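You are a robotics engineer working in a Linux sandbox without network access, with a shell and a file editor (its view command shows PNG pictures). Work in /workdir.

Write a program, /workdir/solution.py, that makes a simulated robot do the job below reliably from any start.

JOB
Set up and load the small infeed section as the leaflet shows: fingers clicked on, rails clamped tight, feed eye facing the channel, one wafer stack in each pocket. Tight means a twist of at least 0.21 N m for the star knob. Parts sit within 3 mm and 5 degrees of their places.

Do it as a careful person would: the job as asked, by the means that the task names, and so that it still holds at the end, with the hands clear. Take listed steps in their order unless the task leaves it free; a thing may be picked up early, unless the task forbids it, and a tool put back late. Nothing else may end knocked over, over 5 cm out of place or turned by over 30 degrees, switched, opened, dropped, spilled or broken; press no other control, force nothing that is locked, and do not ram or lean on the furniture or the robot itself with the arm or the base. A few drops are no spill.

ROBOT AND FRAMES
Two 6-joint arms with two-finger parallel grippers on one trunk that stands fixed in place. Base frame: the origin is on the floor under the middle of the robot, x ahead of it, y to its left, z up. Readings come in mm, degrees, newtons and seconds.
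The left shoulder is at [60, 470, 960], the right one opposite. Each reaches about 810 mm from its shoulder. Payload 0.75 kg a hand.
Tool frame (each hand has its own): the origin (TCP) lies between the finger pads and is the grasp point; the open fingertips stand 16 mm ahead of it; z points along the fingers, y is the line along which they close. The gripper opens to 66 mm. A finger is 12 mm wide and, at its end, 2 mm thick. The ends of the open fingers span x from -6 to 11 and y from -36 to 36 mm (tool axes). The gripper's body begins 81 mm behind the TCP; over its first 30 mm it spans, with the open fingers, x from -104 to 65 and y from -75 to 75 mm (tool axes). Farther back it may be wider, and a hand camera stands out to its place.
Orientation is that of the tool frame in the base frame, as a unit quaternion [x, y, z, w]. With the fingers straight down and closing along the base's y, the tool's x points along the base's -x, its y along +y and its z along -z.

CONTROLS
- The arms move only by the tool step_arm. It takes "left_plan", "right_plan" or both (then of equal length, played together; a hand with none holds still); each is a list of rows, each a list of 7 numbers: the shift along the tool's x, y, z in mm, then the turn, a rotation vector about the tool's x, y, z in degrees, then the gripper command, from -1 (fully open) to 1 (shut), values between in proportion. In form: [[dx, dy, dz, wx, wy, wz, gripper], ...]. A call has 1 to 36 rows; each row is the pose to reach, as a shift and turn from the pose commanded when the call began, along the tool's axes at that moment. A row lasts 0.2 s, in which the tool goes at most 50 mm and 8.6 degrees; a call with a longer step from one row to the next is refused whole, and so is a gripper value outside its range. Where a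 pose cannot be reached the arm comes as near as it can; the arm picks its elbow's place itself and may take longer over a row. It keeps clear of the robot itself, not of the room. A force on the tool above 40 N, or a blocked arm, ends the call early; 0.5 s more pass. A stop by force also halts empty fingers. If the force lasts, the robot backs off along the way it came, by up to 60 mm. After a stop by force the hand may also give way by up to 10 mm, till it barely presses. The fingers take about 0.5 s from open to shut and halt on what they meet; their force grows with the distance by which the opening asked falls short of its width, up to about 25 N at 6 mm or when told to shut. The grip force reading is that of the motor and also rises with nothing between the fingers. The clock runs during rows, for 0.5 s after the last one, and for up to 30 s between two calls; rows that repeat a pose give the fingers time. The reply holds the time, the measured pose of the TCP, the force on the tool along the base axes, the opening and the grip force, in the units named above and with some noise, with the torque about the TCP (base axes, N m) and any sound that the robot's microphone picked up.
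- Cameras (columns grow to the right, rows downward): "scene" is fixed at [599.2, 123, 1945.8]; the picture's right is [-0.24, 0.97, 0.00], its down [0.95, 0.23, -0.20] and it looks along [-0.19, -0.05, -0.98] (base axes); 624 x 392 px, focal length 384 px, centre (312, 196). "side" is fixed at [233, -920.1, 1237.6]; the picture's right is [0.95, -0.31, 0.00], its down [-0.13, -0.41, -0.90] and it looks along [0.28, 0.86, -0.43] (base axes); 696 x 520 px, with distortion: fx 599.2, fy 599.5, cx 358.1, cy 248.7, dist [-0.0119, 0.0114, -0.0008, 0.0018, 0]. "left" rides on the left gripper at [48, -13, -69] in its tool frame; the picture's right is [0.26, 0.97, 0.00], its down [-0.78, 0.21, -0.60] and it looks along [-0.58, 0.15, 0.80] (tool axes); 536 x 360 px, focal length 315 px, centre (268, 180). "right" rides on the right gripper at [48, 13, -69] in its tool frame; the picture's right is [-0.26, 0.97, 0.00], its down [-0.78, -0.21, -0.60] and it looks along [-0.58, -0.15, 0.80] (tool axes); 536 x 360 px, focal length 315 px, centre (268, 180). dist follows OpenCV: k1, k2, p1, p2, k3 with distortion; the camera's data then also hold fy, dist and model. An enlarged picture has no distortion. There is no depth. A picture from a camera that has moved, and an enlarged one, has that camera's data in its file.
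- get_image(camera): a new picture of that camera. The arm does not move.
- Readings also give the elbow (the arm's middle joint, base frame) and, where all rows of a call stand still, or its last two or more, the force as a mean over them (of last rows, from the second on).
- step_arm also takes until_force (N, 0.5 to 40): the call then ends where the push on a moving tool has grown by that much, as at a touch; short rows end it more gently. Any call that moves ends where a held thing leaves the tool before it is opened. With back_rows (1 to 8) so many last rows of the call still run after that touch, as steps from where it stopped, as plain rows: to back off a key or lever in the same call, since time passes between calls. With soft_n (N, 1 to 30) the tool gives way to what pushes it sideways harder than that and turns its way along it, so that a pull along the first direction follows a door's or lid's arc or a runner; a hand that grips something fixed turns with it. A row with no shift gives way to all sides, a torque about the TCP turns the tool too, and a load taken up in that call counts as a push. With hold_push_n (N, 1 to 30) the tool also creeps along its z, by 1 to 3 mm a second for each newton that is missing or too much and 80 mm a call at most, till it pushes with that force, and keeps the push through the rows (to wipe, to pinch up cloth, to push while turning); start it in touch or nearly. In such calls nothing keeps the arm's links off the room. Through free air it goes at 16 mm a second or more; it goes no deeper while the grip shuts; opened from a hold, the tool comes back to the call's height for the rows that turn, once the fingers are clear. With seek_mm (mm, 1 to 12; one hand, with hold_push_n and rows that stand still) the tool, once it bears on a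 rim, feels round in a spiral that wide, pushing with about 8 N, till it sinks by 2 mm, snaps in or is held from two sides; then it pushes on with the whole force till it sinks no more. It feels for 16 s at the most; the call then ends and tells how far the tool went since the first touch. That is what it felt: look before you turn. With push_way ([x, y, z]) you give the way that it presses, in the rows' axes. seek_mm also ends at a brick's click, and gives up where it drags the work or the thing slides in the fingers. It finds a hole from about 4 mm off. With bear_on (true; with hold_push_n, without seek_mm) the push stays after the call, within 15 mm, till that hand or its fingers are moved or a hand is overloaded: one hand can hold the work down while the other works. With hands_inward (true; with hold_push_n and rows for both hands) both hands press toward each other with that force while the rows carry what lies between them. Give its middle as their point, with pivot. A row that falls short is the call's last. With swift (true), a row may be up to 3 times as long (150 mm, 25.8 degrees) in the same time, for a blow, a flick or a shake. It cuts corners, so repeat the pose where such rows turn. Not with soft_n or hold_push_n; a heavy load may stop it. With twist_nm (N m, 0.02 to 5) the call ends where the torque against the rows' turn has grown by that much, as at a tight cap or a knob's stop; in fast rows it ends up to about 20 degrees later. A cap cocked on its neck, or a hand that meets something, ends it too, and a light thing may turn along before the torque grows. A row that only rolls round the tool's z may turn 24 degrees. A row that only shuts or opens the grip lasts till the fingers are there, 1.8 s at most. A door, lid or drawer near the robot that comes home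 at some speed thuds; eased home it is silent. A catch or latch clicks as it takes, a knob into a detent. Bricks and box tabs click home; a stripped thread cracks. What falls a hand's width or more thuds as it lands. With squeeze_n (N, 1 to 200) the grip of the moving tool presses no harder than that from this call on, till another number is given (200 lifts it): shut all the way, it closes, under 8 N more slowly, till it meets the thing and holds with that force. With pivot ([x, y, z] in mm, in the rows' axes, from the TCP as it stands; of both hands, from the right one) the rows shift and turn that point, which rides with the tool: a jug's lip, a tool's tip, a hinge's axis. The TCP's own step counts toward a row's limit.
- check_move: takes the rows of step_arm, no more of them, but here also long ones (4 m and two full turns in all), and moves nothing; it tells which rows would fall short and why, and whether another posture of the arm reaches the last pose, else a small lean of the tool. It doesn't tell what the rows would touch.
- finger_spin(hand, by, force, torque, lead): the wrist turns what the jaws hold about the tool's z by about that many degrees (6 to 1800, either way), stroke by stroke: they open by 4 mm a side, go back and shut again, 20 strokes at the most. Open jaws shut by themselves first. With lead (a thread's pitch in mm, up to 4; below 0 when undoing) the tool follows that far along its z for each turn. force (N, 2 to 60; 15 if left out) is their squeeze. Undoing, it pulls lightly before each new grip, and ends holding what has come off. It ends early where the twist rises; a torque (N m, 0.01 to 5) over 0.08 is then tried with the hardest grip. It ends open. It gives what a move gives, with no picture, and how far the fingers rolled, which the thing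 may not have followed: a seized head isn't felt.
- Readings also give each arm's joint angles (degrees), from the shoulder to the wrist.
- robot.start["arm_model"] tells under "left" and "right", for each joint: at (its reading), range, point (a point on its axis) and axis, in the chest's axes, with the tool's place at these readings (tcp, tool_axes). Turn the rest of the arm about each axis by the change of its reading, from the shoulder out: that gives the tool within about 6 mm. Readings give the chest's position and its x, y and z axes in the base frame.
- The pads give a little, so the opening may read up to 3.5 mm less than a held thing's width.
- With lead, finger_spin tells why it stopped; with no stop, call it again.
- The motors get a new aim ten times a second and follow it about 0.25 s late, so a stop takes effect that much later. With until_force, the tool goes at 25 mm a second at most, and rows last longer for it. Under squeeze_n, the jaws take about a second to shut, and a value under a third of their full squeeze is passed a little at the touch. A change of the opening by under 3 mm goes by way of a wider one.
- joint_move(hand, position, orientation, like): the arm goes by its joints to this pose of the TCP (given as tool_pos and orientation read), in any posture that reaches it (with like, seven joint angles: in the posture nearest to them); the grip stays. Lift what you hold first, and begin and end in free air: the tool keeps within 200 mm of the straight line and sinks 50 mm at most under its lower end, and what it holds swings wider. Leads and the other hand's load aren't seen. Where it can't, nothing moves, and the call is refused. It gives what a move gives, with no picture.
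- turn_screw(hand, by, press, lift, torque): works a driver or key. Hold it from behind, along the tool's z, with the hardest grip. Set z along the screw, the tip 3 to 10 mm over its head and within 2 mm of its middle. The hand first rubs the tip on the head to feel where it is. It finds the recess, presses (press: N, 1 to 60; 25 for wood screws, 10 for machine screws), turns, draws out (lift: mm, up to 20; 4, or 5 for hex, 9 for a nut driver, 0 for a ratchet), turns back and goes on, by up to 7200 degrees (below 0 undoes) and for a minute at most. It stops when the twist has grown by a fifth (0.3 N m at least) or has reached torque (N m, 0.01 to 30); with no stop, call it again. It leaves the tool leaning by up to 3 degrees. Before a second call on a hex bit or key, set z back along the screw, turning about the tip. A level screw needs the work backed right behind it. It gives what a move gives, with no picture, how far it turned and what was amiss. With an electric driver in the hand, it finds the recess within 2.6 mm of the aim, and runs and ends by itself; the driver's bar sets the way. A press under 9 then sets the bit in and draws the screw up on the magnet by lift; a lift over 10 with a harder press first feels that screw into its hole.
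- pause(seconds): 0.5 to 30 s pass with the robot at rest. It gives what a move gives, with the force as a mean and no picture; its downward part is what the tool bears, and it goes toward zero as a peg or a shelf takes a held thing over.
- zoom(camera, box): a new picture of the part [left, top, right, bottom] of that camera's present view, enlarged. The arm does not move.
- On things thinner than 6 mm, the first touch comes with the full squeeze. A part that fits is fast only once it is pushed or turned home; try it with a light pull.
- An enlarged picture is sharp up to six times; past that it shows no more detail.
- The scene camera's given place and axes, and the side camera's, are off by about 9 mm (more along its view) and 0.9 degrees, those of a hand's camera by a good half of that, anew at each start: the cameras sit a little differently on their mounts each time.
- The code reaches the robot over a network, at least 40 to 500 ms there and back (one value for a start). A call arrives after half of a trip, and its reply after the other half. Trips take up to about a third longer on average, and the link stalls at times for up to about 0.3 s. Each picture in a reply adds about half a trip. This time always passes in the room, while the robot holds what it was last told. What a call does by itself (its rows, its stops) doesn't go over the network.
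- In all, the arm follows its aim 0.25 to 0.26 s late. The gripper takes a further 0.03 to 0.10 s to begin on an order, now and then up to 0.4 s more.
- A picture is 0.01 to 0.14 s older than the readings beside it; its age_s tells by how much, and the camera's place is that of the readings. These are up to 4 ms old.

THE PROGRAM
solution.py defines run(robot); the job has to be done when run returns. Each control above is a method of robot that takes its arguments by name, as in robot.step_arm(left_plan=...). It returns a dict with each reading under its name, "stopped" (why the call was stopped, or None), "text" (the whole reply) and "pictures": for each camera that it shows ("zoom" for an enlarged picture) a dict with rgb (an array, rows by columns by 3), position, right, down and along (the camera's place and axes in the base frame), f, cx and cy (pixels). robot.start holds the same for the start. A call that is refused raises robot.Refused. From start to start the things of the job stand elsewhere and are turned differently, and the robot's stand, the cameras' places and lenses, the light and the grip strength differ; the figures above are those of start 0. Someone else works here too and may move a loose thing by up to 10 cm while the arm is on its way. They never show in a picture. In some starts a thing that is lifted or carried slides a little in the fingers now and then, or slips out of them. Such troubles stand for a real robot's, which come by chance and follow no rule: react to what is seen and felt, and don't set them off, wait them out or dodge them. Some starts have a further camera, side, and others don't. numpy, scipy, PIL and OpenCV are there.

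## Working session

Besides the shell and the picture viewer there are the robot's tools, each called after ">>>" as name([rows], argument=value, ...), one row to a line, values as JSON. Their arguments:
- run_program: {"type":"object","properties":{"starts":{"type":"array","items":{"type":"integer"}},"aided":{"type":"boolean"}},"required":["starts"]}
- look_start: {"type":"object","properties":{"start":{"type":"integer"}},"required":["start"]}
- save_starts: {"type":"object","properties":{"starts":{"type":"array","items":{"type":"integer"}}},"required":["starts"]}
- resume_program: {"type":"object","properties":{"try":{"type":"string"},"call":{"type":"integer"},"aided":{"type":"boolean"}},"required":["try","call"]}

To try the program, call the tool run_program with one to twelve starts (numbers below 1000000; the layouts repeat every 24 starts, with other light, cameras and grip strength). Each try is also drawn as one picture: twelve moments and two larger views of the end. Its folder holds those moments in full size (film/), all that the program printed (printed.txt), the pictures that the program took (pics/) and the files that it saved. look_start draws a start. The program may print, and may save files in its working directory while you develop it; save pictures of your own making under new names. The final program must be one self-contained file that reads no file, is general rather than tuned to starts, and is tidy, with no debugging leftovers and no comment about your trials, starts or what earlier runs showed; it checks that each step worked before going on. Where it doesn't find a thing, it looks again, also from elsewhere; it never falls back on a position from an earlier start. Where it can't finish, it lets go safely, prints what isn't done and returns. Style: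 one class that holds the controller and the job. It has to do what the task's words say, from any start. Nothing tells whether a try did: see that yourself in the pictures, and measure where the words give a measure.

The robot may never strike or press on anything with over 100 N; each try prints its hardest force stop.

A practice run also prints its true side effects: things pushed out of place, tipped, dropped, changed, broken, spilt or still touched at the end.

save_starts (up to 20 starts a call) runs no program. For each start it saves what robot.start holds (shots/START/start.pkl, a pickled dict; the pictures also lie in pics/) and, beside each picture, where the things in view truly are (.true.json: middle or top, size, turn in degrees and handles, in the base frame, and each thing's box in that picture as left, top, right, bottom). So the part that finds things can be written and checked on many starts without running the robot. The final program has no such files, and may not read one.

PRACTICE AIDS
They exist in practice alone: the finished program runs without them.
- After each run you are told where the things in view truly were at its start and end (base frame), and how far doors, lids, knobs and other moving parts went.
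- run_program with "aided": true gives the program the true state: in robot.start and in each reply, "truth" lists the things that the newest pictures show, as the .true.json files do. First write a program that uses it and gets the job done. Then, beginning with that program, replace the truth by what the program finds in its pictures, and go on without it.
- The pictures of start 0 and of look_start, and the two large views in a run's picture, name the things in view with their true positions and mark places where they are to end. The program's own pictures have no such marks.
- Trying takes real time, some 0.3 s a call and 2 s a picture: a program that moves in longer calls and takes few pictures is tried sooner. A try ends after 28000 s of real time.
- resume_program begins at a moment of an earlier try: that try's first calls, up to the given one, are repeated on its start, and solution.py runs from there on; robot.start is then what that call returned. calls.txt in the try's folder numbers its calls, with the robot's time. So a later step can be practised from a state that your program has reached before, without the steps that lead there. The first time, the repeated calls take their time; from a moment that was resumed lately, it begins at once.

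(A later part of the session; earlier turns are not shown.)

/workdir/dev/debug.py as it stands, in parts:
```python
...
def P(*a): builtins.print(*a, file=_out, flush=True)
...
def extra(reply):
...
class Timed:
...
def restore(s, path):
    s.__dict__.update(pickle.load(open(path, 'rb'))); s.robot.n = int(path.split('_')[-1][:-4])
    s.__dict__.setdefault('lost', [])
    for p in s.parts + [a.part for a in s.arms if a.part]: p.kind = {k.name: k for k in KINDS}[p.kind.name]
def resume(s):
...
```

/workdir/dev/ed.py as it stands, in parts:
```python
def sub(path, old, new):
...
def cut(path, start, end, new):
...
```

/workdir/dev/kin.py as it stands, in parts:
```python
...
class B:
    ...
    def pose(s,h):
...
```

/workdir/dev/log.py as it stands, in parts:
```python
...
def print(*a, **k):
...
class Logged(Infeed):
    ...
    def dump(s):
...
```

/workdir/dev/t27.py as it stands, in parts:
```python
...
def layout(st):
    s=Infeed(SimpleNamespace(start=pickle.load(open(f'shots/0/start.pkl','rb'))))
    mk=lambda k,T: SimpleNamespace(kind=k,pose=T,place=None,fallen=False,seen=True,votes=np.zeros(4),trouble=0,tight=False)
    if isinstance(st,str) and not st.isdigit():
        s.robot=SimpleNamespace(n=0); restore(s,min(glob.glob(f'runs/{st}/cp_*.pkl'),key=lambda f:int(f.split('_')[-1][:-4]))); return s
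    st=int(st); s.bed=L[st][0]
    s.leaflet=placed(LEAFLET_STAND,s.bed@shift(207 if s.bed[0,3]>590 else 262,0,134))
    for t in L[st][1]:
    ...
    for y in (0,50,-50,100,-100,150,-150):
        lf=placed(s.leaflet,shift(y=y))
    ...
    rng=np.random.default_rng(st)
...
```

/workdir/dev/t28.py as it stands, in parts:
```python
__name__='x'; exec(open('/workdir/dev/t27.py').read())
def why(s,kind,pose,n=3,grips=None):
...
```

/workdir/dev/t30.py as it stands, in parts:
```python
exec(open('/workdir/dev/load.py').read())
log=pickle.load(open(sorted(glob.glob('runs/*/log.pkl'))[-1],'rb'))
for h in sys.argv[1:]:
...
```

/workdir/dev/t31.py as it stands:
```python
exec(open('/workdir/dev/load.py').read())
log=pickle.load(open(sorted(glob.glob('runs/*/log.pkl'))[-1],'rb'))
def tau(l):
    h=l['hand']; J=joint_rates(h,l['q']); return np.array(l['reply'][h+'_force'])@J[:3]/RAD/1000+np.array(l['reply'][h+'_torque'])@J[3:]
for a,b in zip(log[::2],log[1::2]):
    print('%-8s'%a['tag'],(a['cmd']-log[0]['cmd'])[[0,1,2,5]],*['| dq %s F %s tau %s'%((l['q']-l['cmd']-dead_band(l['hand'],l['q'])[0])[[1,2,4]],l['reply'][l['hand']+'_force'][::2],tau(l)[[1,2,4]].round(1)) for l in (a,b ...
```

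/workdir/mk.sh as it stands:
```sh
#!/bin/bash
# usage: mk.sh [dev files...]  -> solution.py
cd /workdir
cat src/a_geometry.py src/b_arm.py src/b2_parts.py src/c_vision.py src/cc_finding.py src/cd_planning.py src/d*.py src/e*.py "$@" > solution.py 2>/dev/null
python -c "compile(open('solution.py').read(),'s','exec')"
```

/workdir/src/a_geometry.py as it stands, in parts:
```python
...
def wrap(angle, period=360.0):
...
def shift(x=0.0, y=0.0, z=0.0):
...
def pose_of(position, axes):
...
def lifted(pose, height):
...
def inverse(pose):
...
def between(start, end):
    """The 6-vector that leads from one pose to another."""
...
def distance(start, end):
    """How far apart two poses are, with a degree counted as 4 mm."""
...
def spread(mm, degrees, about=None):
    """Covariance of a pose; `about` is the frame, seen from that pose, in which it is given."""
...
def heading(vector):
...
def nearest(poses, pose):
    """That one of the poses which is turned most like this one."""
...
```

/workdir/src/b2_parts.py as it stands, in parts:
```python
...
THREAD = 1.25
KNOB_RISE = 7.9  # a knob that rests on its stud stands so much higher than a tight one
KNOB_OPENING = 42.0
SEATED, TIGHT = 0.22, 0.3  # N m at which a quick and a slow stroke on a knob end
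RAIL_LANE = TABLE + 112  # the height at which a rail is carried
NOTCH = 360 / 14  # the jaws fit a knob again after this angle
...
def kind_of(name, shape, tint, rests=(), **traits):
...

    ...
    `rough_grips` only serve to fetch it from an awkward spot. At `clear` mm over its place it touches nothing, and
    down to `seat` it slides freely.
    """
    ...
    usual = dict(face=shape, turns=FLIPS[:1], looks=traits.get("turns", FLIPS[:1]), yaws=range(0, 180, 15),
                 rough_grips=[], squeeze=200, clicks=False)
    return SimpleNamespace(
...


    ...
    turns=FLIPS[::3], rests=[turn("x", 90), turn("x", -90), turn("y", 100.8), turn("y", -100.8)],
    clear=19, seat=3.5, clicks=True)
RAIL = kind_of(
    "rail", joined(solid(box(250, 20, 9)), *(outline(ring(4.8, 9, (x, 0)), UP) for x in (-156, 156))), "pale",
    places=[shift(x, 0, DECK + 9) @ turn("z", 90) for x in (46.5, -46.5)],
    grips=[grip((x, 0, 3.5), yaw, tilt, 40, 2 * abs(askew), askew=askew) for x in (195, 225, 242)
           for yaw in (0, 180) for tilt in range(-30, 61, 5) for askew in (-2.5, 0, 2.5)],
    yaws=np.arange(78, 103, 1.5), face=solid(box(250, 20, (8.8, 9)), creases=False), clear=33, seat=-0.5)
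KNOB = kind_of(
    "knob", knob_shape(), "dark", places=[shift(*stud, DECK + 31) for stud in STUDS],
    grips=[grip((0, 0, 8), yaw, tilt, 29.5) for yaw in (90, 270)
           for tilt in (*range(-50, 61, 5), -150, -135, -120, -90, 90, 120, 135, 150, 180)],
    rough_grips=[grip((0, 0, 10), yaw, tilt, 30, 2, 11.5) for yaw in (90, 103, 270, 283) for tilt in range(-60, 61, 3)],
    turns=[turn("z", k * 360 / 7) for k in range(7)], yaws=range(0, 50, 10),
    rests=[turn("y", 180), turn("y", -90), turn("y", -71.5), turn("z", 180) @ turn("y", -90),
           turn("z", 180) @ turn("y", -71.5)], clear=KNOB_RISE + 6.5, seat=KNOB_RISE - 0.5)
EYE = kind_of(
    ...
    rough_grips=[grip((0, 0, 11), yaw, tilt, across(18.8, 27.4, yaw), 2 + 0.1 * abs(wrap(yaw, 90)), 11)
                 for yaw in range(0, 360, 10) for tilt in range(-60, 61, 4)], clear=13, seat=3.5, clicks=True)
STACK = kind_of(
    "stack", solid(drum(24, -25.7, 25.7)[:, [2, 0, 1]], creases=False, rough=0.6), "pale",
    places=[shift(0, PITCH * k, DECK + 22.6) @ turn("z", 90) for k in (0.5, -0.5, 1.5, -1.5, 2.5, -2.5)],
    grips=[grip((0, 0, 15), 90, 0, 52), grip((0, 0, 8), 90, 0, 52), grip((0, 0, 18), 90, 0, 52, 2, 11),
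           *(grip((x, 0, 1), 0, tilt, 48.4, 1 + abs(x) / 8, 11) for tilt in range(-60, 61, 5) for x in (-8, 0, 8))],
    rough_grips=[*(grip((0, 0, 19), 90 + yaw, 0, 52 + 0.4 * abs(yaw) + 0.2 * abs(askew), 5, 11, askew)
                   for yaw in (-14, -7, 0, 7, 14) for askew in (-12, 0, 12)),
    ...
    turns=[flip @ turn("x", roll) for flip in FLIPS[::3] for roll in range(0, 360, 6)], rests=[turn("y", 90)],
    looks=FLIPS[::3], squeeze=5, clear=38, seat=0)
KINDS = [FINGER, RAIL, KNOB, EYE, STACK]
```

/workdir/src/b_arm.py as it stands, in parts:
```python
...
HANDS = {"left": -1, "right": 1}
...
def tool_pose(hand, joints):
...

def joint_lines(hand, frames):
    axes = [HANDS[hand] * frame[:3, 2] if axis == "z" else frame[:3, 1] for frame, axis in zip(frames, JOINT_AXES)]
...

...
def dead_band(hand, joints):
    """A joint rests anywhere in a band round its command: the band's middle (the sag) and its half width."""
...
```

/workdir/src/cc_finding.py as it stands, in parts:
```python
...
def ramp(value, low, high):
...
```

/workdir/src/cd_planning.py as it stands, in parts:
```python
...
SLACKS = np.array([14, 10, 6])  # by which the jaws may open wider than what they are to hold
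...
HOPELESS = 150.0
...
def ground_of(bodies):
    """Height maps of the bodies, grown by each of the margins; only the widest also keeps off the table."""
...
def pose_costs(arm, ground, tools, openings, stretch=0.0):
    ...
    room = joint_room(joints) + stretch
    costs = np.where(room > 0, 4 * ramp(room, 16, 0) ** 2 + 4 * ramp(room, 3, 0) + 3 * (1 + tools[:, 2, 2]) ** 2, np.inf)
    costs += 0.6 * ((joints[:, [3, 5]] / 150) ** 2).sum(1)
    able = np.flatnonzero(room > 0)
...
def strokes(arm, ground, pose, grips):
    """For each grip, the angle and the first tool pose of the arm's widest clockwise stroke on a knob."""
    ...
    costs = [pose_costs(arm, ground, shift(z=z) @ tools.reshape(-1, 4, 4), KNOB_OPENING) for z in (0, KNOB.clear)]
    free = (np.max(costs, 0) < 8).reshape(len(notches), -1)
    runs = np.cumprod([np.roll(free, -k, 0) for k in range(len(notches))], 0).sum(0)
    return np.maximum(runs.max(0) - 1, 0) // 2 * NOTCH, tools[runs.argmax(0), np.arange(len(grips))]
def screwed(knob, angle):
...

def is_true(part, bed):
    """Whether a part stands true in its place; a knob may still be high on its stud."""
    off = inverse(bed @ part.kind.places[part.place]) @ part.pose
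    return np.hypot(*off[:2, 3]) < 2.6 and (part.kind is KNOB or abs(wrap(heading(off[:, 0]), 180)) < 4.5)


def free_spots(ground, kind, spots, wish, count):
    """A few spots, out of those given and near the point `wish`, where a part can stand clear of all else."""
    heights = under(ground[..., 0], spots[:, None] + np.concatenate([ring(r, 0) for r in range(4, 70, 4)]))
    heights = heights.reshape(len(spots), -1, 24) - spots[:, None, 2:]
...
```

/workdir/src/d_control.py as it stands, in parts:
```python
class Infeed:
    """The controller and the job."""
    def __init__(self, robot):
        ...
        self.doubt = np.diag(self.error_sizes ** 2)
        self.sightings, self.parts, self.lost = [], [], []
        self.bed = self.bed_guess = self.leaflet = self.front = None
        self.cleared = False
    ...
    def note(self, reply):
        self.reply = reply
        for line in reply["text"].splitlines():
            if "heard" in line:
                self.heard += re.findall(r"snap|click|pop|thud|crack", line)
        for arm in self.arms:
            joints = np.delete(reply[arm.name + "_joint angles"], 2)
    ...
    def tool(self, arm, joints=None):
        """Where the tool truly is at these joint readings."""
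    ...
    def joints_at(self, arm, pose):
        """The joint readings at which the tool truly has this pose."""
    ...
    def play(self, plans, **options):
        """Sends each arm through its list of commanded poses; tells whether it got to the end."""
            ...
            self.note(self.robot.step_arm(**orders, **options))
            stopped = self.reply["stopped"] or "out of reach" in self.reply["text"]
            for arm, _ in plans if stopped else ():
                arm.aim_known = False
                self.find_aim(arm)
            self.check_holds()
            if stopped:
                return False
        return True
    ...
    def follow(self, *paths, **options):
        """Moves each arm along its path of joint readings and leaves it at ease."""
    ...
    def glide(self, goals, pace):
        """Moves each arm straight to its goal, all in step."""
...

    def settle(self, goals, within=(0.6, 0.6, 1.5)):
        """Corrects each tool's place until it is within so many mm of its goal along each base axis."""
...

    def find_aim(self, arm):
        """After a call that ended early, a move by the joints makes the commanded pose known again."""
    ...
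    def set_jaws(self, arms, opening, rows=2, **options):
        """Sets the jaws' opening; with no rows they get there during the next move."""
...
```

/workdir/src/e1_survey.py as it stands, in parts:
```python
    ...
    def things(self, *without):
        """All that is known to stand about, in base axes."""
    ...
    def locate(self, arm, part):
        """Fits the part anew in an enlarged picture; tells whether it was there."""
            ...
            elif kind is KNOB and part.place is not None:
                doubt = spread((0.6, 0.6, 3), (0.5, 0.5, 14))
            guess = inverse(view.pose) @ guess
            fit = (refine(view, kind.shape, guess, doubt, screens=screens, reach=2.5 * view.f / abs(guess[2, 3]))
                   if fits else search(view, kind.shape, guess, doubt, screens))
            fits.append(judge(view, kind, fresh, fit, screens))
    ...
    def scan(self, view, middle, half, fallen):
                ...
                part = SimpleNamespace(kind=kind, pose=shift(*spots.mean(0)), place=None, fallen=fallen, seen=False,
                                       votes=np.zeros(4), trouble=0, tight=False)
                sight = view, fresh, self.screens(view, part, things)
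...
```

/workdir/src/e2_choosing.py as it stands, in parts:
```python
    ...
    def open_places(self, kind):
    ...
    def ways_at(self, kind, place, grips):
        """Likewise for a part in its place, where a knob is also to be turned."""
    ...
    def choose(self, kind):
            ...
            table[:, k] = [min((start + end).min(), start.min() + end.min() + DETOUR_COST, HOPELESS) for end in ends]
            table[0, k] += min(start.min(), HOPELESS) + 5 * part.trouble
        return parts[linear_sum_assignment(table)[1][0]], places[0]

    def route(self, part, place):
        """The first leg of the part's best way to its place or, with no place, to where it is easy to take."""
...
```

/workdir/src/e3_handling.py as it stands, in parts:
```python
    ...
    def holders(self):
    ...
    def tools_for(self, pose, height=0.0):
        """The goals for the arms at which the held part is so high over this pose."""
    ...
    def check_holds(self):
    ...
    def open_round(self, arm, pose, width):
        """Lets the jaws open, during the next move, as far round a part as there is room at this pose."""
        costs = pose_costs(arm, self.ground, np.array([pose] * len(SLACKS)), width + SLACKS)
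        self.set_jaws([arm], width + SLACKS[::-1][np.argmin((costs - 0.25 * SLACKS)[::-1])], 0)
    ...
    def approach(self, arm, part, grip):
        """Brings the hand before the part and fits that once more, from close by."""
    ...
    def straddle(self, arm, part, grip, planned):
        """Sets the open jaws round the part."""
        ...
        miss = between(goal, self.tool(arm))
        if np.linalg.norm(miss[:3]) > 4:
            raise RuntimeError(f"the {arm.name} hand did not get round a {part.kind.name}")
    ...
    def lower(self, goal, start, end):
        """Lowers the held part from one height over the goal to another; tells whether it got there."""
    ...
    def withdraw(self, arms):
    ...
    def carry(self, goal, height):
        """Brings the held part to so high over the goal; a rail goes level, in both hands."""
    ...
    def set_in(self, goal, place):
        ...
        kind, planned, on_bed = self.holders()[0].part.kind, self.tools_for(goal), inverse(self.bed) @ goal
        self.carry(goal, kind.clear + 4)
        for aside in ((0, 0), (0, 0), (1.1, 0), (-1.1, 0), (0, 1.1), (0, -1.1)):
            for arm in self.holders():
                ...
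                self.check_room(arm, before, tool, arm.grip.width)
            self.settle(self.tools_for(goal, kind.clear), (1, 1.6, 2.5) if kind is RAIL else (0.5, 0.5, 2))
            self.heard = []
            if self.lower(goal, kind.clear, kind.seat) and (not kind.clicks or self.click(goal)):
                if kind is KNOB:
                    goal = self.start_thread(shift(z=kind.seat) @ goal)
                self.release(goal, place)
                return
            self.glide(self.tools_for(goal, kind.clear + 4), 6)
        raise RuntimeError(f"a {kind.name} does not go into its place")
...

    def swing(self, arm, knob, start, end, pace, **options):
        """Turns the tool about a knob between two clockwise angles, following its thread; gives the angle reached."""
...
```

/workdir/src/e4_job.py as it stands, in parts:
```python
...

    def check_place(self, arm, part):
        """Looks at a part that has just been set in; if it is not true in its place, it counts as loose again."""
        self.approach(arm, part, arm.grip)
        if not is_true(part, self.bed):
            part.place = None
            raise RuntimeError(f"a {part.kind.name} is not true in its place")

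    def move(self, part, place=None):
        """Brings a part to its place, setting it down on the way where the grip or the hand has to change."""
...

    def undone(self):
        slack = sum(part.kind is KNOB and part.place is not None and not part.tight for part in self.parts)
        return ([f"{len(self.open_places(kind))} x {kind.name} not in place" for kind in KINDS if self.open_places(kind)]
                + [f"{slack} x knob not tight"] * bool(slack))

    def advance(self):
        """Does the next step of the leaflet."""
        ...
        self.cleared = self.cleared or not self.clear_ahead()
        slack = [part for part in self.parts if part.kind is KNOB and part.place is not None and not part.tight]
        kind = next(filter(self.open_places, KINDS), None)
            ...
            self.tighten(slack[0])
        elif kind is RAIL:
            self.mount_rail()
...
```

```bash
cd /workdir && python dev/t31.py | cut -d'|' -f1,3
```

```text
start    [0. 0. 0. 0.] | dq [-0.88 -0.85 -0.01] F [-15.2, 0.8] tau [0.1 1.7 2.1]
elbow    [0. 0. 0. 0.] | dq [-0.81 -0.9   0.05] F [-13.9, 1.5] tau [-0.5  1.3  1.8]
elbow    [0. 0. 1. 0.] | dq [-0.75 -0.45 -0.06] F [8.0, 4.1] tau [-3.1 -2.6 -1.4]
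elbow    [0. 0. 2. 0.] | dq [-0.68 -0.85  0.41] F [-26.0, -0.7] tau [2.2 4.4 4.1]
elbow    [0. 0. 3. 0.] | dq [-0.66 -0.13 -0.07] F [11.6, 2.2] tau [-2.2 -2.6 -1.8]
elbow    [0. 0. 4. 0.] | dq [-0.65 -0.07 -0.07] F [11.9, 3.0] tau [-2.9 -3.1 -2. ]
elbow    [0. 0. 3. 0.] | dq [-0.67  0.43 -0.06] F [-2.5, -0.2] tau [0.8 0.9 0.8]
elbow    [0. 0. 2. 0.] | dq [-0.67  0.38 -0.26] F [14.9, 2.0] tau [-2.3 -3.1 -2.3]
elbow    [0. 0. 1. 0.] | dq [-0.69 -0.05  0.11] F [-19.7, -1.5] tau [2.2 3.6 3.1]
elbow    [0. 0. 0. 0.] | dq [-0.67  0.35 -0.1 ] F [-17.4, -2.9] tau [3.2 4.  3.1]
elbow    [ 0.  0. -1.  0.] | dq [-0.68 -0.55  0.39] F [-4.9, 0.4] tau [0.1 0.7 0.9]
elbow    [ 0.  0. -2.  0.] | dq [-0.66 -0.25  0.04] F [11.7, 3.4] tau [-2.6 -2.8 -1.9]
elbow    [ 0.  0. -1.  0.] | dq [-0.61 -0.54  0.03] F [9.6, 1.7] tau [-1.8 -2.2 -1.8]
elbow    [0. 0. 0. 0.] | dq [-0.61 -0.62  0.15] F [-0.1, 1.0] tau [-0.9 -0.6 -0.3]
shoulder [0.  1.2 0.  0. ] | dq [-0.81  0.46 -0.27] F [13.8, 2.6] tau [-2.6 -3.  -2.2]
shoulder [0. 0. 0. 0.] | dq [0.37 0.03 0.11] F [-8.2, -4.3] tau [3.3 2.8 1.4]
shoulder [ 0.  -1.2  0.   0. ] | dq [ 0.99  0.48 -0.34] F [24.4, -2.8] tau [ 0.3 -2.7 -3.5]
shoulder [0. 0. 0. 0.] | dq [-0.26  0.07  0.17] F [-13.8, -3.4] tau [3.1 3.3 2.3]
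shoulder [0.  2.4 0.  0. ] | dq [-1.34 -0.05  0.03] F [-25.8, -0.7] tau [2.5 4.4 4. ]
shoulder [0. 0. 0. 0.] | dq [ 1.05 -0.27  0.11] F [-3.5, -6.0] tau [4.2 2.7 0.9]
shoulder [ 0.  -2.4  0.   0. ] | dq [ 1.52 -0.91  0.55] F [-2.4, -6.8] tau [4.6 2.8 0.8]
shoulder [0. 0. 0. 0.] | dq [-0.91  0.15 -0.19] F [11.6, 2.7] tau [-2.3 -2.6 -1.9]
null     [ 0.  -0.5  1.   0. ] | dq [-0.38 -0.85  0.31] F [9.5, 2.5] tau [-2.  -2.2 -1.5]
null     [ 0. -1.  2.  0.] | dq [ 0.1   0.44 -0.3 ] F [23.7, 0.5] tau [-1.9 -4.  -3.6]
null     [ 0.  -1.5  3.   0. ] | dq [ 0.58  0.04 -0.18] F [27.2, -1.1] tau [-1.2 -4.1 -4.1]
null     [ 0. -2.  4.  0.] | dq [ 0.97  0.14 -0.17] F [30.5, -1.2] tau [-1.5 -4.8 -4.6]
null     [ 0.  -1.5  3.   0. ] | dq [ 0.41  0.55 -0.59] F [-6.1, -5.1] tau [3.8 2.9 1.2]
null     [ 0. -1.  2.  0.] | dq [-0.12  0.32 -0.4 ] F [-12.0, -4.1] tau [3.5 3.5 2.2]
null     [ 0.  -0.5  1.   0. ] | dq [-0.63 -0.17 -0.2 ] F [-19.7, -2.1] tau [2.5 3.8 3.1]
null     [0. 0. 0. 0.] | dq [-1.11  0.74 -0.69] F [-15.1, -1.7] tau [1.9 2.9 2.4]
null     [ 0.   0.5 -1.   0. ] | dq [-1.46  0.43 -0.58] F [-26.1, -0.3] tau [1.5 3.9 4. ]
null     [ 0.  1. -2.  0.] | dq [-1.92  1.33 -1.01] F [-21.2, 0.1] tau [0.9 3.  3.1]
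null     [ 0.   0.5 -1.   0. ] | dq [-1.35  0.23 -0.49] F [-17.5, 0.3] tau [0.6 2.3 2.5]
null     [0. 0. 0. 0.] | dq [-0.8  -0.83  0.04] F [-15.1, 0.2] tau [0.5 2.  2.2]
waist    [0.5 0.  0.  0. ] | dq [-0.77 -0.64  0.1 ] F [-21.6, -1.8] tau [2.3 3.8 3.4]
waist    [0. 0. 0. 0.] | dq [-0.73 -0.34 -0.06] F [-7.3, 0.1] tau [0.5 1.3 1.3]
waist    [0.5 0.  0.  0. ] | dq [-0.71 -0.64  0.12] F [-19.9, -1.2] tau [1.9 3.4 3.2]
waist    [0. 0. 0. 0.] | dq [-0.71 -0.61  0.07] F [-24.1, -2.3] tau [2.8 4.4 3.8]
waist    [0.1 0.  0.  0. ] | dq [-0.65 -0.67  0.12] F [6.1, 1.2] tau [-1.1 -1.4 -1. ]
waist    [0. 0. 0. 0.] | dq [-0.65 -0.76  0.23] F [-21.6, -1.9] tau [2.4 3.9 3.4]
waist    [2. 0. 0. 0.] | dq [-0.57 -0.82  0.23] F [0.8, 1.2] tau [-0.8 -0.6 -0.2]
waist    [0. 0. 0. 0.] | dq [-0.57  1.01 -0.55] F [20.2, 1.8] tau [-2.4 -3.8 -3.1]
roll     [0. 0. 0. 1.] | dq [-0.63 -0.06  0.11] F [-5.2, 0.1] tau [0.2 0.7 0.8]
roll     [0. 0. 0. 0.] | dq [-0.62 -0.26  0.31] F [12.9, 3.4] tau [-2.9 -3.2 -2.2]
roll     [0. 0. 0. 3.] | dq [-0.6   0.87 -0.57] F [-10.7, -3.4] tau [3.2 3.2 2.1]
roll     [0. 0. 0. 0.] | dq [-0.61 -0.04  0.03] F [-17.0, -1.6] tau [2.  3.2 2.7]
start    [0. 0. 0. 0.] | dq [-0.62 -0.16  0.1 ] F [-11.6, -0.6] tau [1.  1.9 1.7]
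elbow    [0. 0. 0. 0.] | dq [-0.6  -0.24  0.13] F [-8.9, -1.0] tau [1.2 1.7 1.4]
elbow    [0. 0. 1. 0.] | dq [-0.55 -0.54  0.15] F [-4.0, 0.2] tau [-0.1  0.3  0.4]
elbow    [0. 0. 2. 0.] | dq [-0.51  0.35 -0.28] F [15.2, 2.4] tau [-2.7 -3.4 -2.5]
elbow    [0. 0. 3. 0.] | dq [-0.5  -0.93  0.65] F [-11.7, -0.5] tau [1.2 2.2 1.9]
elbow    [0. 0. 4. 0.] | dq [-0.46 -0.46 -0.11] F [8.9, 1.0] tau [-1.8 -2.3 -1.9]
elbow    [0. 0. 3. 0.] | dq [-0.49  0.47 -0.47] F [16.8, 1.1] tau [-2.  -3.3 -2.6]
elbow    [0. 0. 2. 0.] | dq [-0.52 -0.05  0.13] F [8.9, 1.4] tau [-1.4 -1.8 -1.3]
elbow    [0. 0. 1. 0.] | dq [-0.53 -0.76  0.61] F [-19.6, -1.0] tau [1.9 3.4 3.1]
elbow    [0. 0. 0. 0.] | dq [-0.52  0.26 -0.16] F [14.0, 2.1] tau [-2.2 -2.8 -2.2]
elbow    [ 0.  0. -1.  0.] | dq [-0.53 -0.28  0.08] F [-18.8, -2.9] tau [2.9 3.8 3. ]
elbow    [ 0.  0. -2.  0.] | dq [-0.51  0.55 -0.38] F [15.1, 2.4] tau [-2.2 -2.9 -2.3]
elbow    [ 0.  0. -1.  0.] | dq [-0.55  0.06 -0.15] F [3.1, 0.5] tau [-0.5 -0.6 -0.5]
elbow    [0. 0. 0. 0.] | dq [-0.54 -0.25  0.23] F [-16.2, -2.7] tau [2.7 3.4 2.7]
shoulder [0.  1.2 0.  0. ] | dq [-1.35  0.05 -0.06] F [-2.0, 3.2] tau [-2.  -0.9  0.1]
shoulder [0. 0. 0. 0.] | dq [-0.13 -0.64  0.45] F [14.1, 2.2] tau [-2.1 -2.8 -2.1]
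shoulder [ 0.  -1.2  0.   0. ] | dq [ 0.75  0.67 -0.54] F [0.4, -5.6] tau [3.6 2.  0.3]
shoulder [0. 0. 0. 0.] | dq [-0.52  0.15 -0.28] F [-9.9, -1.5] tau [1.5 2.  1.6]
shoulder [0.  2.4 0.  0. ] | dq [-0.92  0.14 -0.08] F [11.0, 2.3] tau [-2.3 -2.5 -1.7]
shoulder [0. 0. 0. 0.] | dq [ 1.39 -0.46  0.2 ] F [15.5, -4.4] tau [ 1.7 -0.9 -2.1]
shoulder [ 0.  -2.4  0.   0. ] | dq [ 1.09  0.17 -0.16] F [32.2, -1.8] tau [-0.3 -4.  -4.6]
shoulder [0. 0. 0. 0.] | dq [-1.38  0.66 -0.68] F [7.9, 3.6] tau [-2.6 -2.4 -1.3]
```

```bash
cd /workdir && cat > dev/x3.py <<'E'
def run(robot):
    s = Infeed(Timed(robot)); log = []
    def go(tag, qs, arms=None, **o):
        try: s.play([(a, [tool_pose(a.name, q) for q in qs]) for a in arms or s.arms], **o)
        except robot.Refused as e: P(tag, e); raise
        for a in s.arms: log.append(dict(tag=tag, hand=a.name, cmd=qs[-1].copy(), q=a.joints.copy(), reply={k: v for k, v in s.reply.items() if k != 'pictures'}))
        if extra(s.reply): P(tag, extra(s.reply))
    for a in s.arms: s.find_aim(a)
    q = np.array([-10., 60, 26, 0, 55, 0]); E = np.eye(6)
    s.follow(*((a, list(np.linspace(a.joints, q, 14)[1:])) for a in s.arms))
    for tag, o in (('plain', {}), ('one', {}), ('tiny', {}), ('soft', dict(soft_n=30)), ('until', dict(until_force=40)), ('twist', dict(twist_nm=5)), ('swift', dict(swift=True)), ('pivot', dict(pivot=[0, 0, 0]))):
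        try:
            for k in range(10):
                g = q + (k % 2 * 2 - 1) * (E[5] + 0.2 * E[0])
                go(tag, [g] if tag == 'one' else [g + 0.003 * j * E[0] for j in (3, 2, 1, 0)] if tag == 'tiny' else [g] * 4, **o)
        except robot.Refused:
            for a in s.arms: a.aim_known = False; s.find_aim(a)
    pickle.dump(log, open('log.pkl', 'wb'))
E
./mk.sh dev/debug.py dev/x3.py
cat > dev/t31.py <<'E'
exec(open('/workdir/dev/load.py').read())
f=sorted(glob.glob('runs/*/log.pkl'))[-1]; log=pickle.load(open(f,'rb')); print(open(f.replace('log.pkl','out.txt')).read()[:1500])
for tag in dict.fromkeys(l['tag'] for l in log):
    for h in HANDS:
        L=[l for l in log if l['tag']==tag and l['hand']==h]
        d=np.array([(l['q']-l['cmd']-dead_band(h,l['q'])[0])[2]+l['reply'][h+'_force'][0]/50 for l in L]); print('%-7s'%tag,h[0],d.round(1),'sd %.2f'%d.std(),'dt %.1f'%np.diff([l['reply']['time_s'] for l in L]).mean())
E
```

```text
(no output)
```

>>> run_program(starts=[1], aided=true)

```text
start 1: the program ran to its end; ended at 146 s after 83 calls; force stops 0; side effects: none; picture: runs/027_start1/film.png
truly, at the start (base frame, mm): short guide rail middle [301.0, -14.0, 749.0], turned -91.0 degrees; short guide rail middle [370.0, -16.0, 749.0], turned -90.0 degrees; small wafer stack middle [306.0, -524.0, 764.0], turned 66.0 degrees; small wafer stack middle [496.0, -342.0, 764.0], turned 104.0 degrees; small wafer stack middle [633.0, -380.0, 764.0], turned 158.0 degrees; small wafer stack middle [633.0, -135.0, 764.0], turned -68.0 degrees; small wafer stack middle [411.0, -540.0, 764.0], turned 174.0 degrees; small wafer stack middle [390.0, -396.0, 764.0], turned -9.0 degrees; pusher finger middle [672.0,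 379.0, 764.0], turned -78.0 degrees; pusher finger middle [609.0, 334.0, 764.0], turned 101.0 degrees; pusher finger middle [508.0, 286.0, 764.0], turned 22.0 degrees; pusher finger middle [579.0, 380.0, 764.0], turned -4.0 degrees; pusher finger middle [317.0, 399.0, 764.0], turned 8.0 degrees; pusher finger middle [369.0, 392.0, 764.0], turned -72.0 degrees; pusher finger middle [448.0, 393.0, 764.0], turned 75.0 degrees; star knob middle [492.0, 331.0, 753.0], turned -83.0 degrees
truly, at the end (base frame, mm): short guide rail middle [301.0, -14.0, 749.0], turned -91.0 degrees; short guide rail middle [370.0, -16.0, 749.0], turned -90.0 degrees; small wafer stack middle [306.0, -524.0, 764.0], turned 66.0 degrees; small wafer stack middle [496.0, -342.0, 764.0], turned 104.0 degrees; small wafer stack middle [633.0, -380.0, 764.0], turned 158.0 degrees; small wafer stack middle [633.0, -135.0, 764.0], turned -68.0 degrees; small wafer stack middle [411.0, -540.0, 764.0], turned 174.0 degrees; small wafer stack middle [390.0, -396.0, 764.0], turned -9.0 degrees; pusher finger middle [672.0, 379.0, 764.0], turned -78.0 degrees; pusher finger middle [609.0, 334.0, 764.0], turned 101.0 degrees; pusher finger middle [508.0, 286.0, 764.0], turned 22.0 degrees; pusher finger middle [579.0, 380.0, 764.0], turned -4.0 degrees; pusher finger middle [317.0, 399.0, 764.0], turned 8.0 degrees; pusher finger middle [369.0, 392.0, 764.0], turned -72.0 degrees; pusher finger middle [448.0, 393.0, 764.0], turned 75.0 degrees; star knob middle [492.0, 331.0, 753.0], turned -83.0 degrees
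```

```bash
cd /workdir && python dev/t31.py
```

```text
plain   l [ 1.3 -0.4 -1.4 -0.9 -0.6 -1.1  0.3 -0.8 -0.4 -0.7] sd 0.72 dt 1.8
plain   r [-1.6 -1.1 -1.6 -1.1 -0.4 -0.5  0.2  0.7  0.6  1.1] sd 0.93 dt 1.8
one     l [-0.6 -0.1 -0.4 -1.6 -0.8 -1.3 -1.3 -1.1 -2.3 -1.2] sd 0.59 dt 1.3
one     r [-0.4 -1.3  0.1 -1.   0.8  0.2 -0.6  0.2 -0.3 -0.9] sd 0.63 dt 1.3
tiny    l [-2.  -1.2  0.7 -0.4 -0.3 -0.1 -1.8 -2.8 -1.6 -2.3] sd 1.05 dt 1.7
tiny    r [-0.9 -0.2 -0.8  0.1 -0.5 -2.7 -2.1 -1.6 -1.3 -2.4] sd 0.91 dt 1.7
soft    l [-1.1 -1.  -1.2 -0.7 -1.5 -1.5 -1.5 -1.5 -1.5 -1. ] sd 0.27 dt 1.8
soft    r [-1.2 -2.2 -2.1 -1.9 -2.3 -1.8 -1.7 -1.8 -2.1 -4.1] sd 0.73 dt 1.8
until   l [-1.6 -0.3 -1.5 -1.8 -1.7 -2.4 -1.9 -1.7 -1.9 -1.8] sd 0.53 dt 1.8
until   r [-2.9 -1.8 -3.3 -2.9 -2.5 -3.6 -2.6 -3.9 -3.5 -2.2] sd 0.62 dt 1.8
twist   l [-2.5 -1.4 -1.1 -1.8 -1.9 -2.2 -2.2 -2.  -1.4 -2. ] sd 0.41 dt 1.8
twist   r [-2.7 -1.5 -2.9 -1.9 -1.4 -3.3 -4.1 -2.1 -1.5 -1.8] sd 0.84 dt 1.8
swift   l [-2.6 -1.8 -1.1 -1.5 -3.6 -3.  -4.4 -4.8 -3.7 -3. ] sd 1.15 dt 1.8
swift   r [-1.9 -1.  -3.2 -2.8 -3.1 -4.7 -3.8 -5.2 -4.7 -3.8] sd 1.26 dt 1.8
pivot   l [-2.7 -2.8 -4.9 -3.9 -4.6 -3.6 -5.1 -3.4 -2.2 -2.2] sd 1.04 dt 1.8
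pivot   r [-6.1 -7.  -4.6 -4.1 -4.1 -3.  -2.6 -2.2 -3.8 -2.8] sd 1.47 dt 1.8
```

```bash
cd /workdir
python - <<'E'
exec(open('dev/ed.py').read())
sub('b_arm.py', 'def joint_lines(', '''def shakiness(joints):
    """From 0 to 1: near full stretch, the elbow comes to rest a little differently after each move."""
    return np.clip((52 - joints[..., 2]) / 32, 0, 1) ** 2


def joint_lines(''')
sub('cd_planning.py', "costs += 0.6 * ((joints[:, [3, 5]] / 150) ** 2).sum(1)", "costs += 7 * shakiness(joints) + 0.6 * ((joints[:, [3, 5]] / 150) ** 2).sum(1)")
sub('cd_planning.py', "4 * ramp(room, 16, 0) ** 2 + 4 * ramp(room, 3, 0)", "2 * ramp(room, 16, 0) ** 2 + 4 * ramp(room, 3, 0)")
sub('cd_planning.py', "    free = (np.max(costs, 0) < 8).reshape(len(notches), -1)\n", "    costs = np.max(costs, 0).reshape(len(notches), -1)\n    free = costs < min(costs.min() + 5, 30)\n")
cut('cd_planning.py', 'def is_true(', 'def free_spots', '''def is_true(part, bed):
    """Whether a part stands true in its place; a knob may still be high on its stud."""
    kind, place = part.kind, bed @ part.kind.places[part.place]
    off = inverse(place) @ part.pose
    return (np.hypot(*off[:2, 3]) < 2.6 and off[2, 3] < kind.proud
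            and (kind is KNOB or abs(wrap(heading(off[:, 0]), 180)) < 4.5))


''')
sub('b2_parts.py', "    down to `seat` it slides freely.", "    down to `seat` it slides freely; it isn't home if it stands `proud` mm too high.")
sub('b2_parts.py', "rough_grips=[], squeeze=200, clicks=False)", "rough_grips=[], squeeze=200, clicks=False, proud=2.6)")
sub('b2_parts.py', "clear=19, seat=3.5, clicks=True)", "clear=19, seat=3.5, clicks=True, proud=1.3)")
sub('b2_parts.py', "clear=13, seat=3.5, clicks=True)", "\n    clear=13, seat=3.5, clicks=True, proud=1.3)")
sub('b2_parts.py', "range(-60, 61, 4)], \n", "range(-60, 61, 4)],\n")
sub('b2_parts.py', "seat=KNOB_RISE - 0.5)", "seat=KNOB_RISE - 0.5, proud=KNOB_RISE + 2.5)")
sub('b2_parts.py', "grips=[grip((0, 0, 8), yaw, tilt, 29.5)", "grips=[grip((0, 0, 7), yaw, tilt, 29.5)")
sub('b2_parts.py', "KNOB_OPENING = 42.0\n", "FREE_RUN = 2090.0  # degrees by which it then turns before it comes near the rail\nKNOB_OPENING = 42.0\n")
sub('b2_parts.py', "grip((0, 0, 15), 90, 0, 52), grip((0, 0, 8), 90, 0, 52), grip((0, 0, 18), 90, 0, 52, 2, 11),", "grip((0, 0, 18), 90, 0, 52, 1, 11),")
sub('b2_parts.py', "    rough_grips=[*(grip((0, 0, 19), 90 + yaw", "    rough_grips=[grip((0, 0, 8), 90, 0, 52),\n                 *(grip((0, 0, 19), 90 + yaw")
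sub('b2_parts.py', "squeeze=5, clear=38, seat=0)", "squeeze=5, clear=38, seat=0.8)")
cut('d_control.py', '    def settle(', '    def find_aim', '''    def settle(self, goals, within):
        """Corrects each tool's place until it is within so many mm of its goal along each base axis."""
        shaky = max(shakiness(arm.joints) for arm, _ in goals)
        within = np.add(within, shaky * np.array([0.6, 0.6, 4]))
        for attempt in range(4 + int(6 * shaky)):
            if all(np.linalg.norm((goal - self.tool(arm))[:3, 3] / within) < 1 for arm, goal in goals):
                break
            paths = [(arm, [self.joints_at(arm, goal)]) for arm, goal in goals]
            for arm, path in paths if attempt else ():
                arm.sag = arm.sag + (0.6 - 0.4 * shaky) * np.clip(arm.joints - path[0], -0.3, 0.3)
            self.follow(*paths)

''')
sub('d_control.py', '''            stopped = self.reply["stopped"] or "out of reach" in self.reply["text"]
            for arm, _ in plans if stopped else ():
                arm.aim_known = False
                self.find_aim(arm)
            self.check_holds()
            if stopped:
''', '''            self.stopped = self.reply["stopped"] or "out of reach" * ("out of reach" in self.reply["text"])
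            for arm, _ in plans:
                arm.aim_known &= not self.stopped and shakiness(arm.joints) < 0.2
                if self.stopped:
                    self.find_aim(arm)
            self.check_holds()
            if self.stopped:
''')
sub('d_control.py', '''        self.heard = []
        self.note(robot.start)''', '''        self.sightings, self.parts, self.lost, self.heard, self.stopped = [], [], [], [], ""
        self.note(robot.start)''')
sub('d_control.py', '''        self.sightings, self.parts, self.lost = [], [], []
        self.bed =''', '''        self.bed =''')
sub('d_control.py', '''        for line in reply["text"].splitlines():
            if "heard" in line:
                self.heard += re.findall(r"snap|click|pop|thud|crack", line)
''', '''        sounds = re.findall(r"snap|click|pop", " ".join(re.findall(r"heard.*", reply["text"])))
        self.heard += sounds
        for part in self.parts:
            part.doubted |= "pop" in sounds and part.kind.clicks and part.place is not None
''')
sub('e1_survey.py', "votes=np.zeros(4), trouble=0, tight=False)", "votes=np.zeros(4), trouble=0, doubted=False, turned=0.0, tight=False)")
sub('e1_survey.py', '''                doubt = spread((0.6, 0.6, 3), (0.5, 0.5, 14))
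''', '''                doubt = spread((0.6, 0.6, 3), (0.5, 0.5, 14))
            elif kind.clicks and part.place is not None:
                doubt = spread((0.7, 0.7, 2), 2, shift(z=-kind.rests[0][2, 3]))
''')
sub('e2_choosing.py', '''            table[0, k] += min(start.min(), HOPELESS) + 5 * part.trouble
''', '''            table[0, k] += min(start.min(), HOPELESS) + 5 * part.trouble
            table[:, k] -= [9 * HOPELESS * (distance(pose_of(part.pose[:3, 3], place), place) < 30)
                            for place in self.bed @ np.array(kind.places)[places]]
''')
sub('e3_handling.py', '''np.array([pose] * len(SLACKS)), width + SLACKS)''', '''np.array([shift(z=-5) @ pose] * len(SLACKS)), width + SLACKS, 9)''')
sub('e3_handling.py', "if np.linalg.norm(miss[:3]) > 4:", "if np.linalg.norm(miss[:3]) > 4 + 2 * shakiness(arm.joints):")
sub('e3_handling.py', '''        self.carry(goal, kind.clear + 4)
''', '''        clear = kind.clear + 8 * max(shakiness(self.joints_at(*plan)) for plan in planned)
        self.carry(goal, clear + 4)
''')
sub('e3_handling.py', "self.settle(self.tools_for(goal, kind.clear),", "self.settle(self.tools_for(goal, clear),")
sub('e3_handling.py', "if self.lower(goal, kind.clear, kind.seat) and", "if self.lower(goal, clear, kind.seat) and")
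sub('e3_handling.py', '''                    goal = self.start_thread(shift(z=kind.seat) @ goal)
''', '''                    goal = self.start_thread(shift(z=kind.seat) @ goal)
                elif kind is STACK:
                    self.settle(self.tools_for(goal, kind.seat), (2, 1.1, 3.5))
''')
sub('e3_handling.py', "self.glide(self.tools_for(goal, kind.clear + 4), 6)", "self.glide(self.tools_for(goal, clear + 4), 6)")
cut('e3_handling.py', '    def swing(', None, '''    def stroke_angle(self, arm, knob, near):
        """The clockwise angle, close to `near`, by which the tool stands turned about the knob."""
        return near + wrap(-heading((inverse(knob) @ self.tool(arm) @ inverse(arm.grip.pose))[:, 0]) - near)

    def swing(self, arm, knob, start, end, pace, **options):
        """Turns the tool about a knob between two clockwise angles, following its thread; gives the angle reached."""
        angles = np.linspace(start, end, int(abs(end - start) / pace) + 2)[1:]
        path = [self.joints_at(arm, screwed(knob, angle) @ arm.grip.pose) for angle in angles]
        if self.follow((arm, path), swift=bool(pace > 8), **options):
            return end
        return self.stroke_angle(arm, knob, (start + end) / 2)

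    def start_thread(self, knob):
        """Gives the knob its first turn on the stud while still holding it; gives its new pose."""
        arm = self.holders()[0]
        angle = np.clip(strokes(arm, self.ground, knob, [arm.grip])[0][0] - NOTCH, NOTCH, 4 * NOTCH)
        arm.part.turned = self.swing(arm, knob, 0, angle, 7, twist_nm=TIGHT)
        return screwed(knob, arm.part.turned)

    def stroke(self, arm, part, zero, span, by, hard):
        """Grips the knob, turns it by up to so many degrees and lets go; the tool keeps within `span` of `zero`."""
        knob, quick = lifted(zero, part.pose[2, 3]), 5.2 / max(abs(arm.grip.pose[2, 0]), 0.26)
        start = (3 - heading((inverse(knob) @ part.pose)[:, 0])) % NOTCH - 3
        start += NOTCH * max(0, (span - by - start + NOTCH) // (2 * NOTCH))
        knob = knob @ shift(z=THREAD * start / 360)
        self.swing(arm, knob, self.stroke_angle(arm, knob, span / 2), start, quick)
        self.settle([(arm, screwed(knob, start) @ arm.grip.pose)], (1.2, 1.2, 2) if hard else (2, 2, 3.5))
        self.set_jaws([arm], 0 if hard else 25.5, 1, squeeze_n=KNOB.squeeze)
        end = self.swing(arm, knob, start, min(start + by, max(span, start + 15)), 3 if hard else quick,
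                         twist_nm=TIGHT if hard else SEATED)
        resisted = "torque" in self.stopped
        part.pose, part.turned = screwed(part.pose, end - start), part.turned + end - start
        self.set_jaws([arm], KNOB_OPENING, 1)
        return resisted

    def tighten(self, part):
        """Runs a knob down by quick, light strokes, then twists it slowly with a hard grip until it twice refuses.

        It refuses when the twist reaches TIGHT, or when it is seen not to have followed, as the jaws slip only above.
        """
        self.ground = ground_of(self.things(part))
        ways = self.ways_at(KNOB, part.place, KNOB.grips)
        hand, k = np.unravel_index((ways.costs + ways.tools[..., 2, 2]).argmin(), ways.costs.shape)
        arm, grip, span = self.arms[hand], KNOB.grips[k], ways.angles[hand, k]
        zero = ways.tools[hand, k] @ inverse(grip.pose)
        part.pose = nearest(part.pose @ np.array(KNOB.turns), screwed(zero, span / 2))
        self.approach(arm, part, grip)
        self.straddle(arm, part, grip, part.pose)
        refusals = 0
        for _ in range(int(FREE_RUN / max(span, 15)) + 20):
            hard = refusals > 0 or part.turned > FREE_RUN - 1
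            refused = self.stroke(arm, part, zero, span, 18 if refusals else 40 if hard else FREE_RUN - part.turned, hard)
            expected = part.pose
            if (hard or refused) and self.locate(arm, part):
                refused |= abs(between(expected, part.pose)[5]) > 7
            refusals = (refusals + (1 if hard else 0.5)) * refused
            if refusals >= 2:
                break
        self.withdraw([arm])
        if refusals < 2 or part.pose[2, 3] > zero[2, 3] + 2.5:
            raise RuntimeError("a knob does not run down tight")
        part.tight = True

''')
sub('e4_job.py', '''        if not is_true(part, self.bed):
''', '''        part.doubted = False
        if not is_true(part, self.bed):
''')
sub('e4_job.py', '''    def check_place(self, arm, part):
        """Looks at a part that has just been set in; if it is not true in its place, it counts as loose again."""
        self.approach(arm, part, arm.grip)''', '''    def check_place(self, arm, part, grip=None):
        """Looks at a part that has been set in; if it is not true in its place, it counts as loose again."""
        self.approach(arm, part, grip or arm.grip)''')
sub('e4_job.py', '''    def move(self''', '''    def inspect(self, part):
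        self.ground = ground_of(self.things(part))
        ways = self.ways(part.kind, part.pose, part.kind.grips)
        hand, k = np.unravel_index((ways.costs + 4 * ways.tools[..., 2, 2]).argmin(), ways.costs.shape)
        part.pose = ways.tools[hand, k] @ inverse(part.kind.grips[k].pose)
        self.check_place(self.arms[hand], part, part.kind.grips[k])

    def move(self''')
sub('e4_job.py', '''        slack = sum(part.kind is KNOB and part.place is not None and not part.tight for part in self.parts)
        return ([f"{len(self.open_places(kind))} x {kind.name} not in place" for kind in KINDS if self.open_places(kind)]
                + [f"{slack} x knob not tight"] * bool(slack))
''', '''        return ([f"{len(self.open_places(kind))} x {kind.name} not in place" for kind in KINDS if self.open_places(kind)]
                + ["a knob is not tight" for _ in self.slack_knobs()]
                + [f"a {part.kind.name} may have come off" for part in self.parts if part.doubted])
''')
sub('e4_job.py', '''    def undone(self''', '''    def slack_knobs(self):
        return [part for part in self.parts if part.kind is KNOB and part.place is not None and not part.tight]

    def undone(self''')
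cut('e4_job.py', '        slack = [part for part', '        elif kind is RAIL', '''        doubted = [part for part in self.parts if part.doubted]
        kind = next(filter(self.open_places, KINDS), None)
        if not self.cleared:
            return
        if doubted:
            self.inspect(doubted[0])
        elif self.slack_knobs():
            self.tighten(self.slack_knobs()[0])
''')
sub('dev/t27.py','trouble=0,tight=False','trouble=0,tight=False,doubted=False,turned=0')
sub('dev/debug.py',"p.kind = {k.name: k for k in KINDS}[p.kind.name]","p.kind = {k.name: k for k in KINDS}[p.kind.name]; p.__dict__.setdefault('doubted', False); p.__dict__.setdefault('turned', 100)")
E
sed -n '/^def spread/,/^def /p;/^def pose_of/,/^def /p' src/a_geometry.py; sed -n '25,60p' dev/t27.py | cut -c1-250; python -c "
import pickle
L=pickle.load(open('tmp/layouts.pkl','rb')); print([(k,L[k][0][:2,3].round().astype(int).tolist()) for k in range(20)])"
```

```text
def pose_of(position, axes):
    pose = shift(*position)
    pose[:3, :3] = axes[:3, :3]
    return pose


def lifted(pose, height):
def spread(mm, degrees, about=None):
    """Covariance of a pose; `about` is the frame, seen from that pose, in which it is given."""
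    cov = np.diag(np.r_[np.broadcast_to(mm, 3), np.broadcast_to(degrees, 3)] ** 2.0)
    return cov if about is None else adjoint(about) @ cov @ adjoint(about).T


def heading(vector):
  for st in sys.argv[1:]:
    s=layout(st); t0=time.time(); out=[]; legs=[0]
    def move(part,place=None):
        if place is None: out.append('PARK:'+part.kind.name)
        for leg in range(4):
            try: g=s.route(part,place)
            except RuntimeError as e: out.append('FAIL:%s%s%s'%(part.kind.name,part.pose[:2,3].round(),place)); part.pose,part.place=(shift(400,-600,760),None) if place is None else (s.bed@part.kind.places[place],place); return
            legs[0]+=1
            if max(g.costs)>11: out.append('%s%s%s:%.0f/%.0f'%(part.kind.name,part.pose[:2,3].round().astype(int),'' if g.place is None else g.place,*g.costs))
            part.pose,part.place=g.goal,g.place
            if g.place==place: break
    def rail():
        place=s.open_places(RAIL)[0]; p=min(s.loose(RAIL),key=lambda r:sum(c for c,_ in s.rail_grips(r,place))); c=max(c for c,_ in s.rail_grips(p,place))
        if c>11: out.append('rail:%.0f'%c)
        p.place=place; p.pose=s.bed@RAIL.places[place]
    s.move,s.mount_rail,s.tighten=move,rail,lambda p: setattr(p,'tight',True)
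    while s.undone(): s.advance()
    print(st,s.bed[:2,3].round(),'%ds'%(time.time()-t0),legs,' '.join(out),flush=True)
[(0, [605, 30]), (1, [506, -20]), (2, [556, -20]), (3, [555, 30]), (4, [556, -21]), (5, [605, 30]), (6, [505, -70]), (7, [556, 29]), (8, [506, -19]), (9, [555, -20]), (10, [556, 80]), (11, [554, -19]), (12, [555, -121]), (13, [555, -20]), (14, [555, 80]), (15, [504, 18]), (16, [555, -20]), (17, [505, -69]), (18, [505, -70]), (19, [504, -70])]
```

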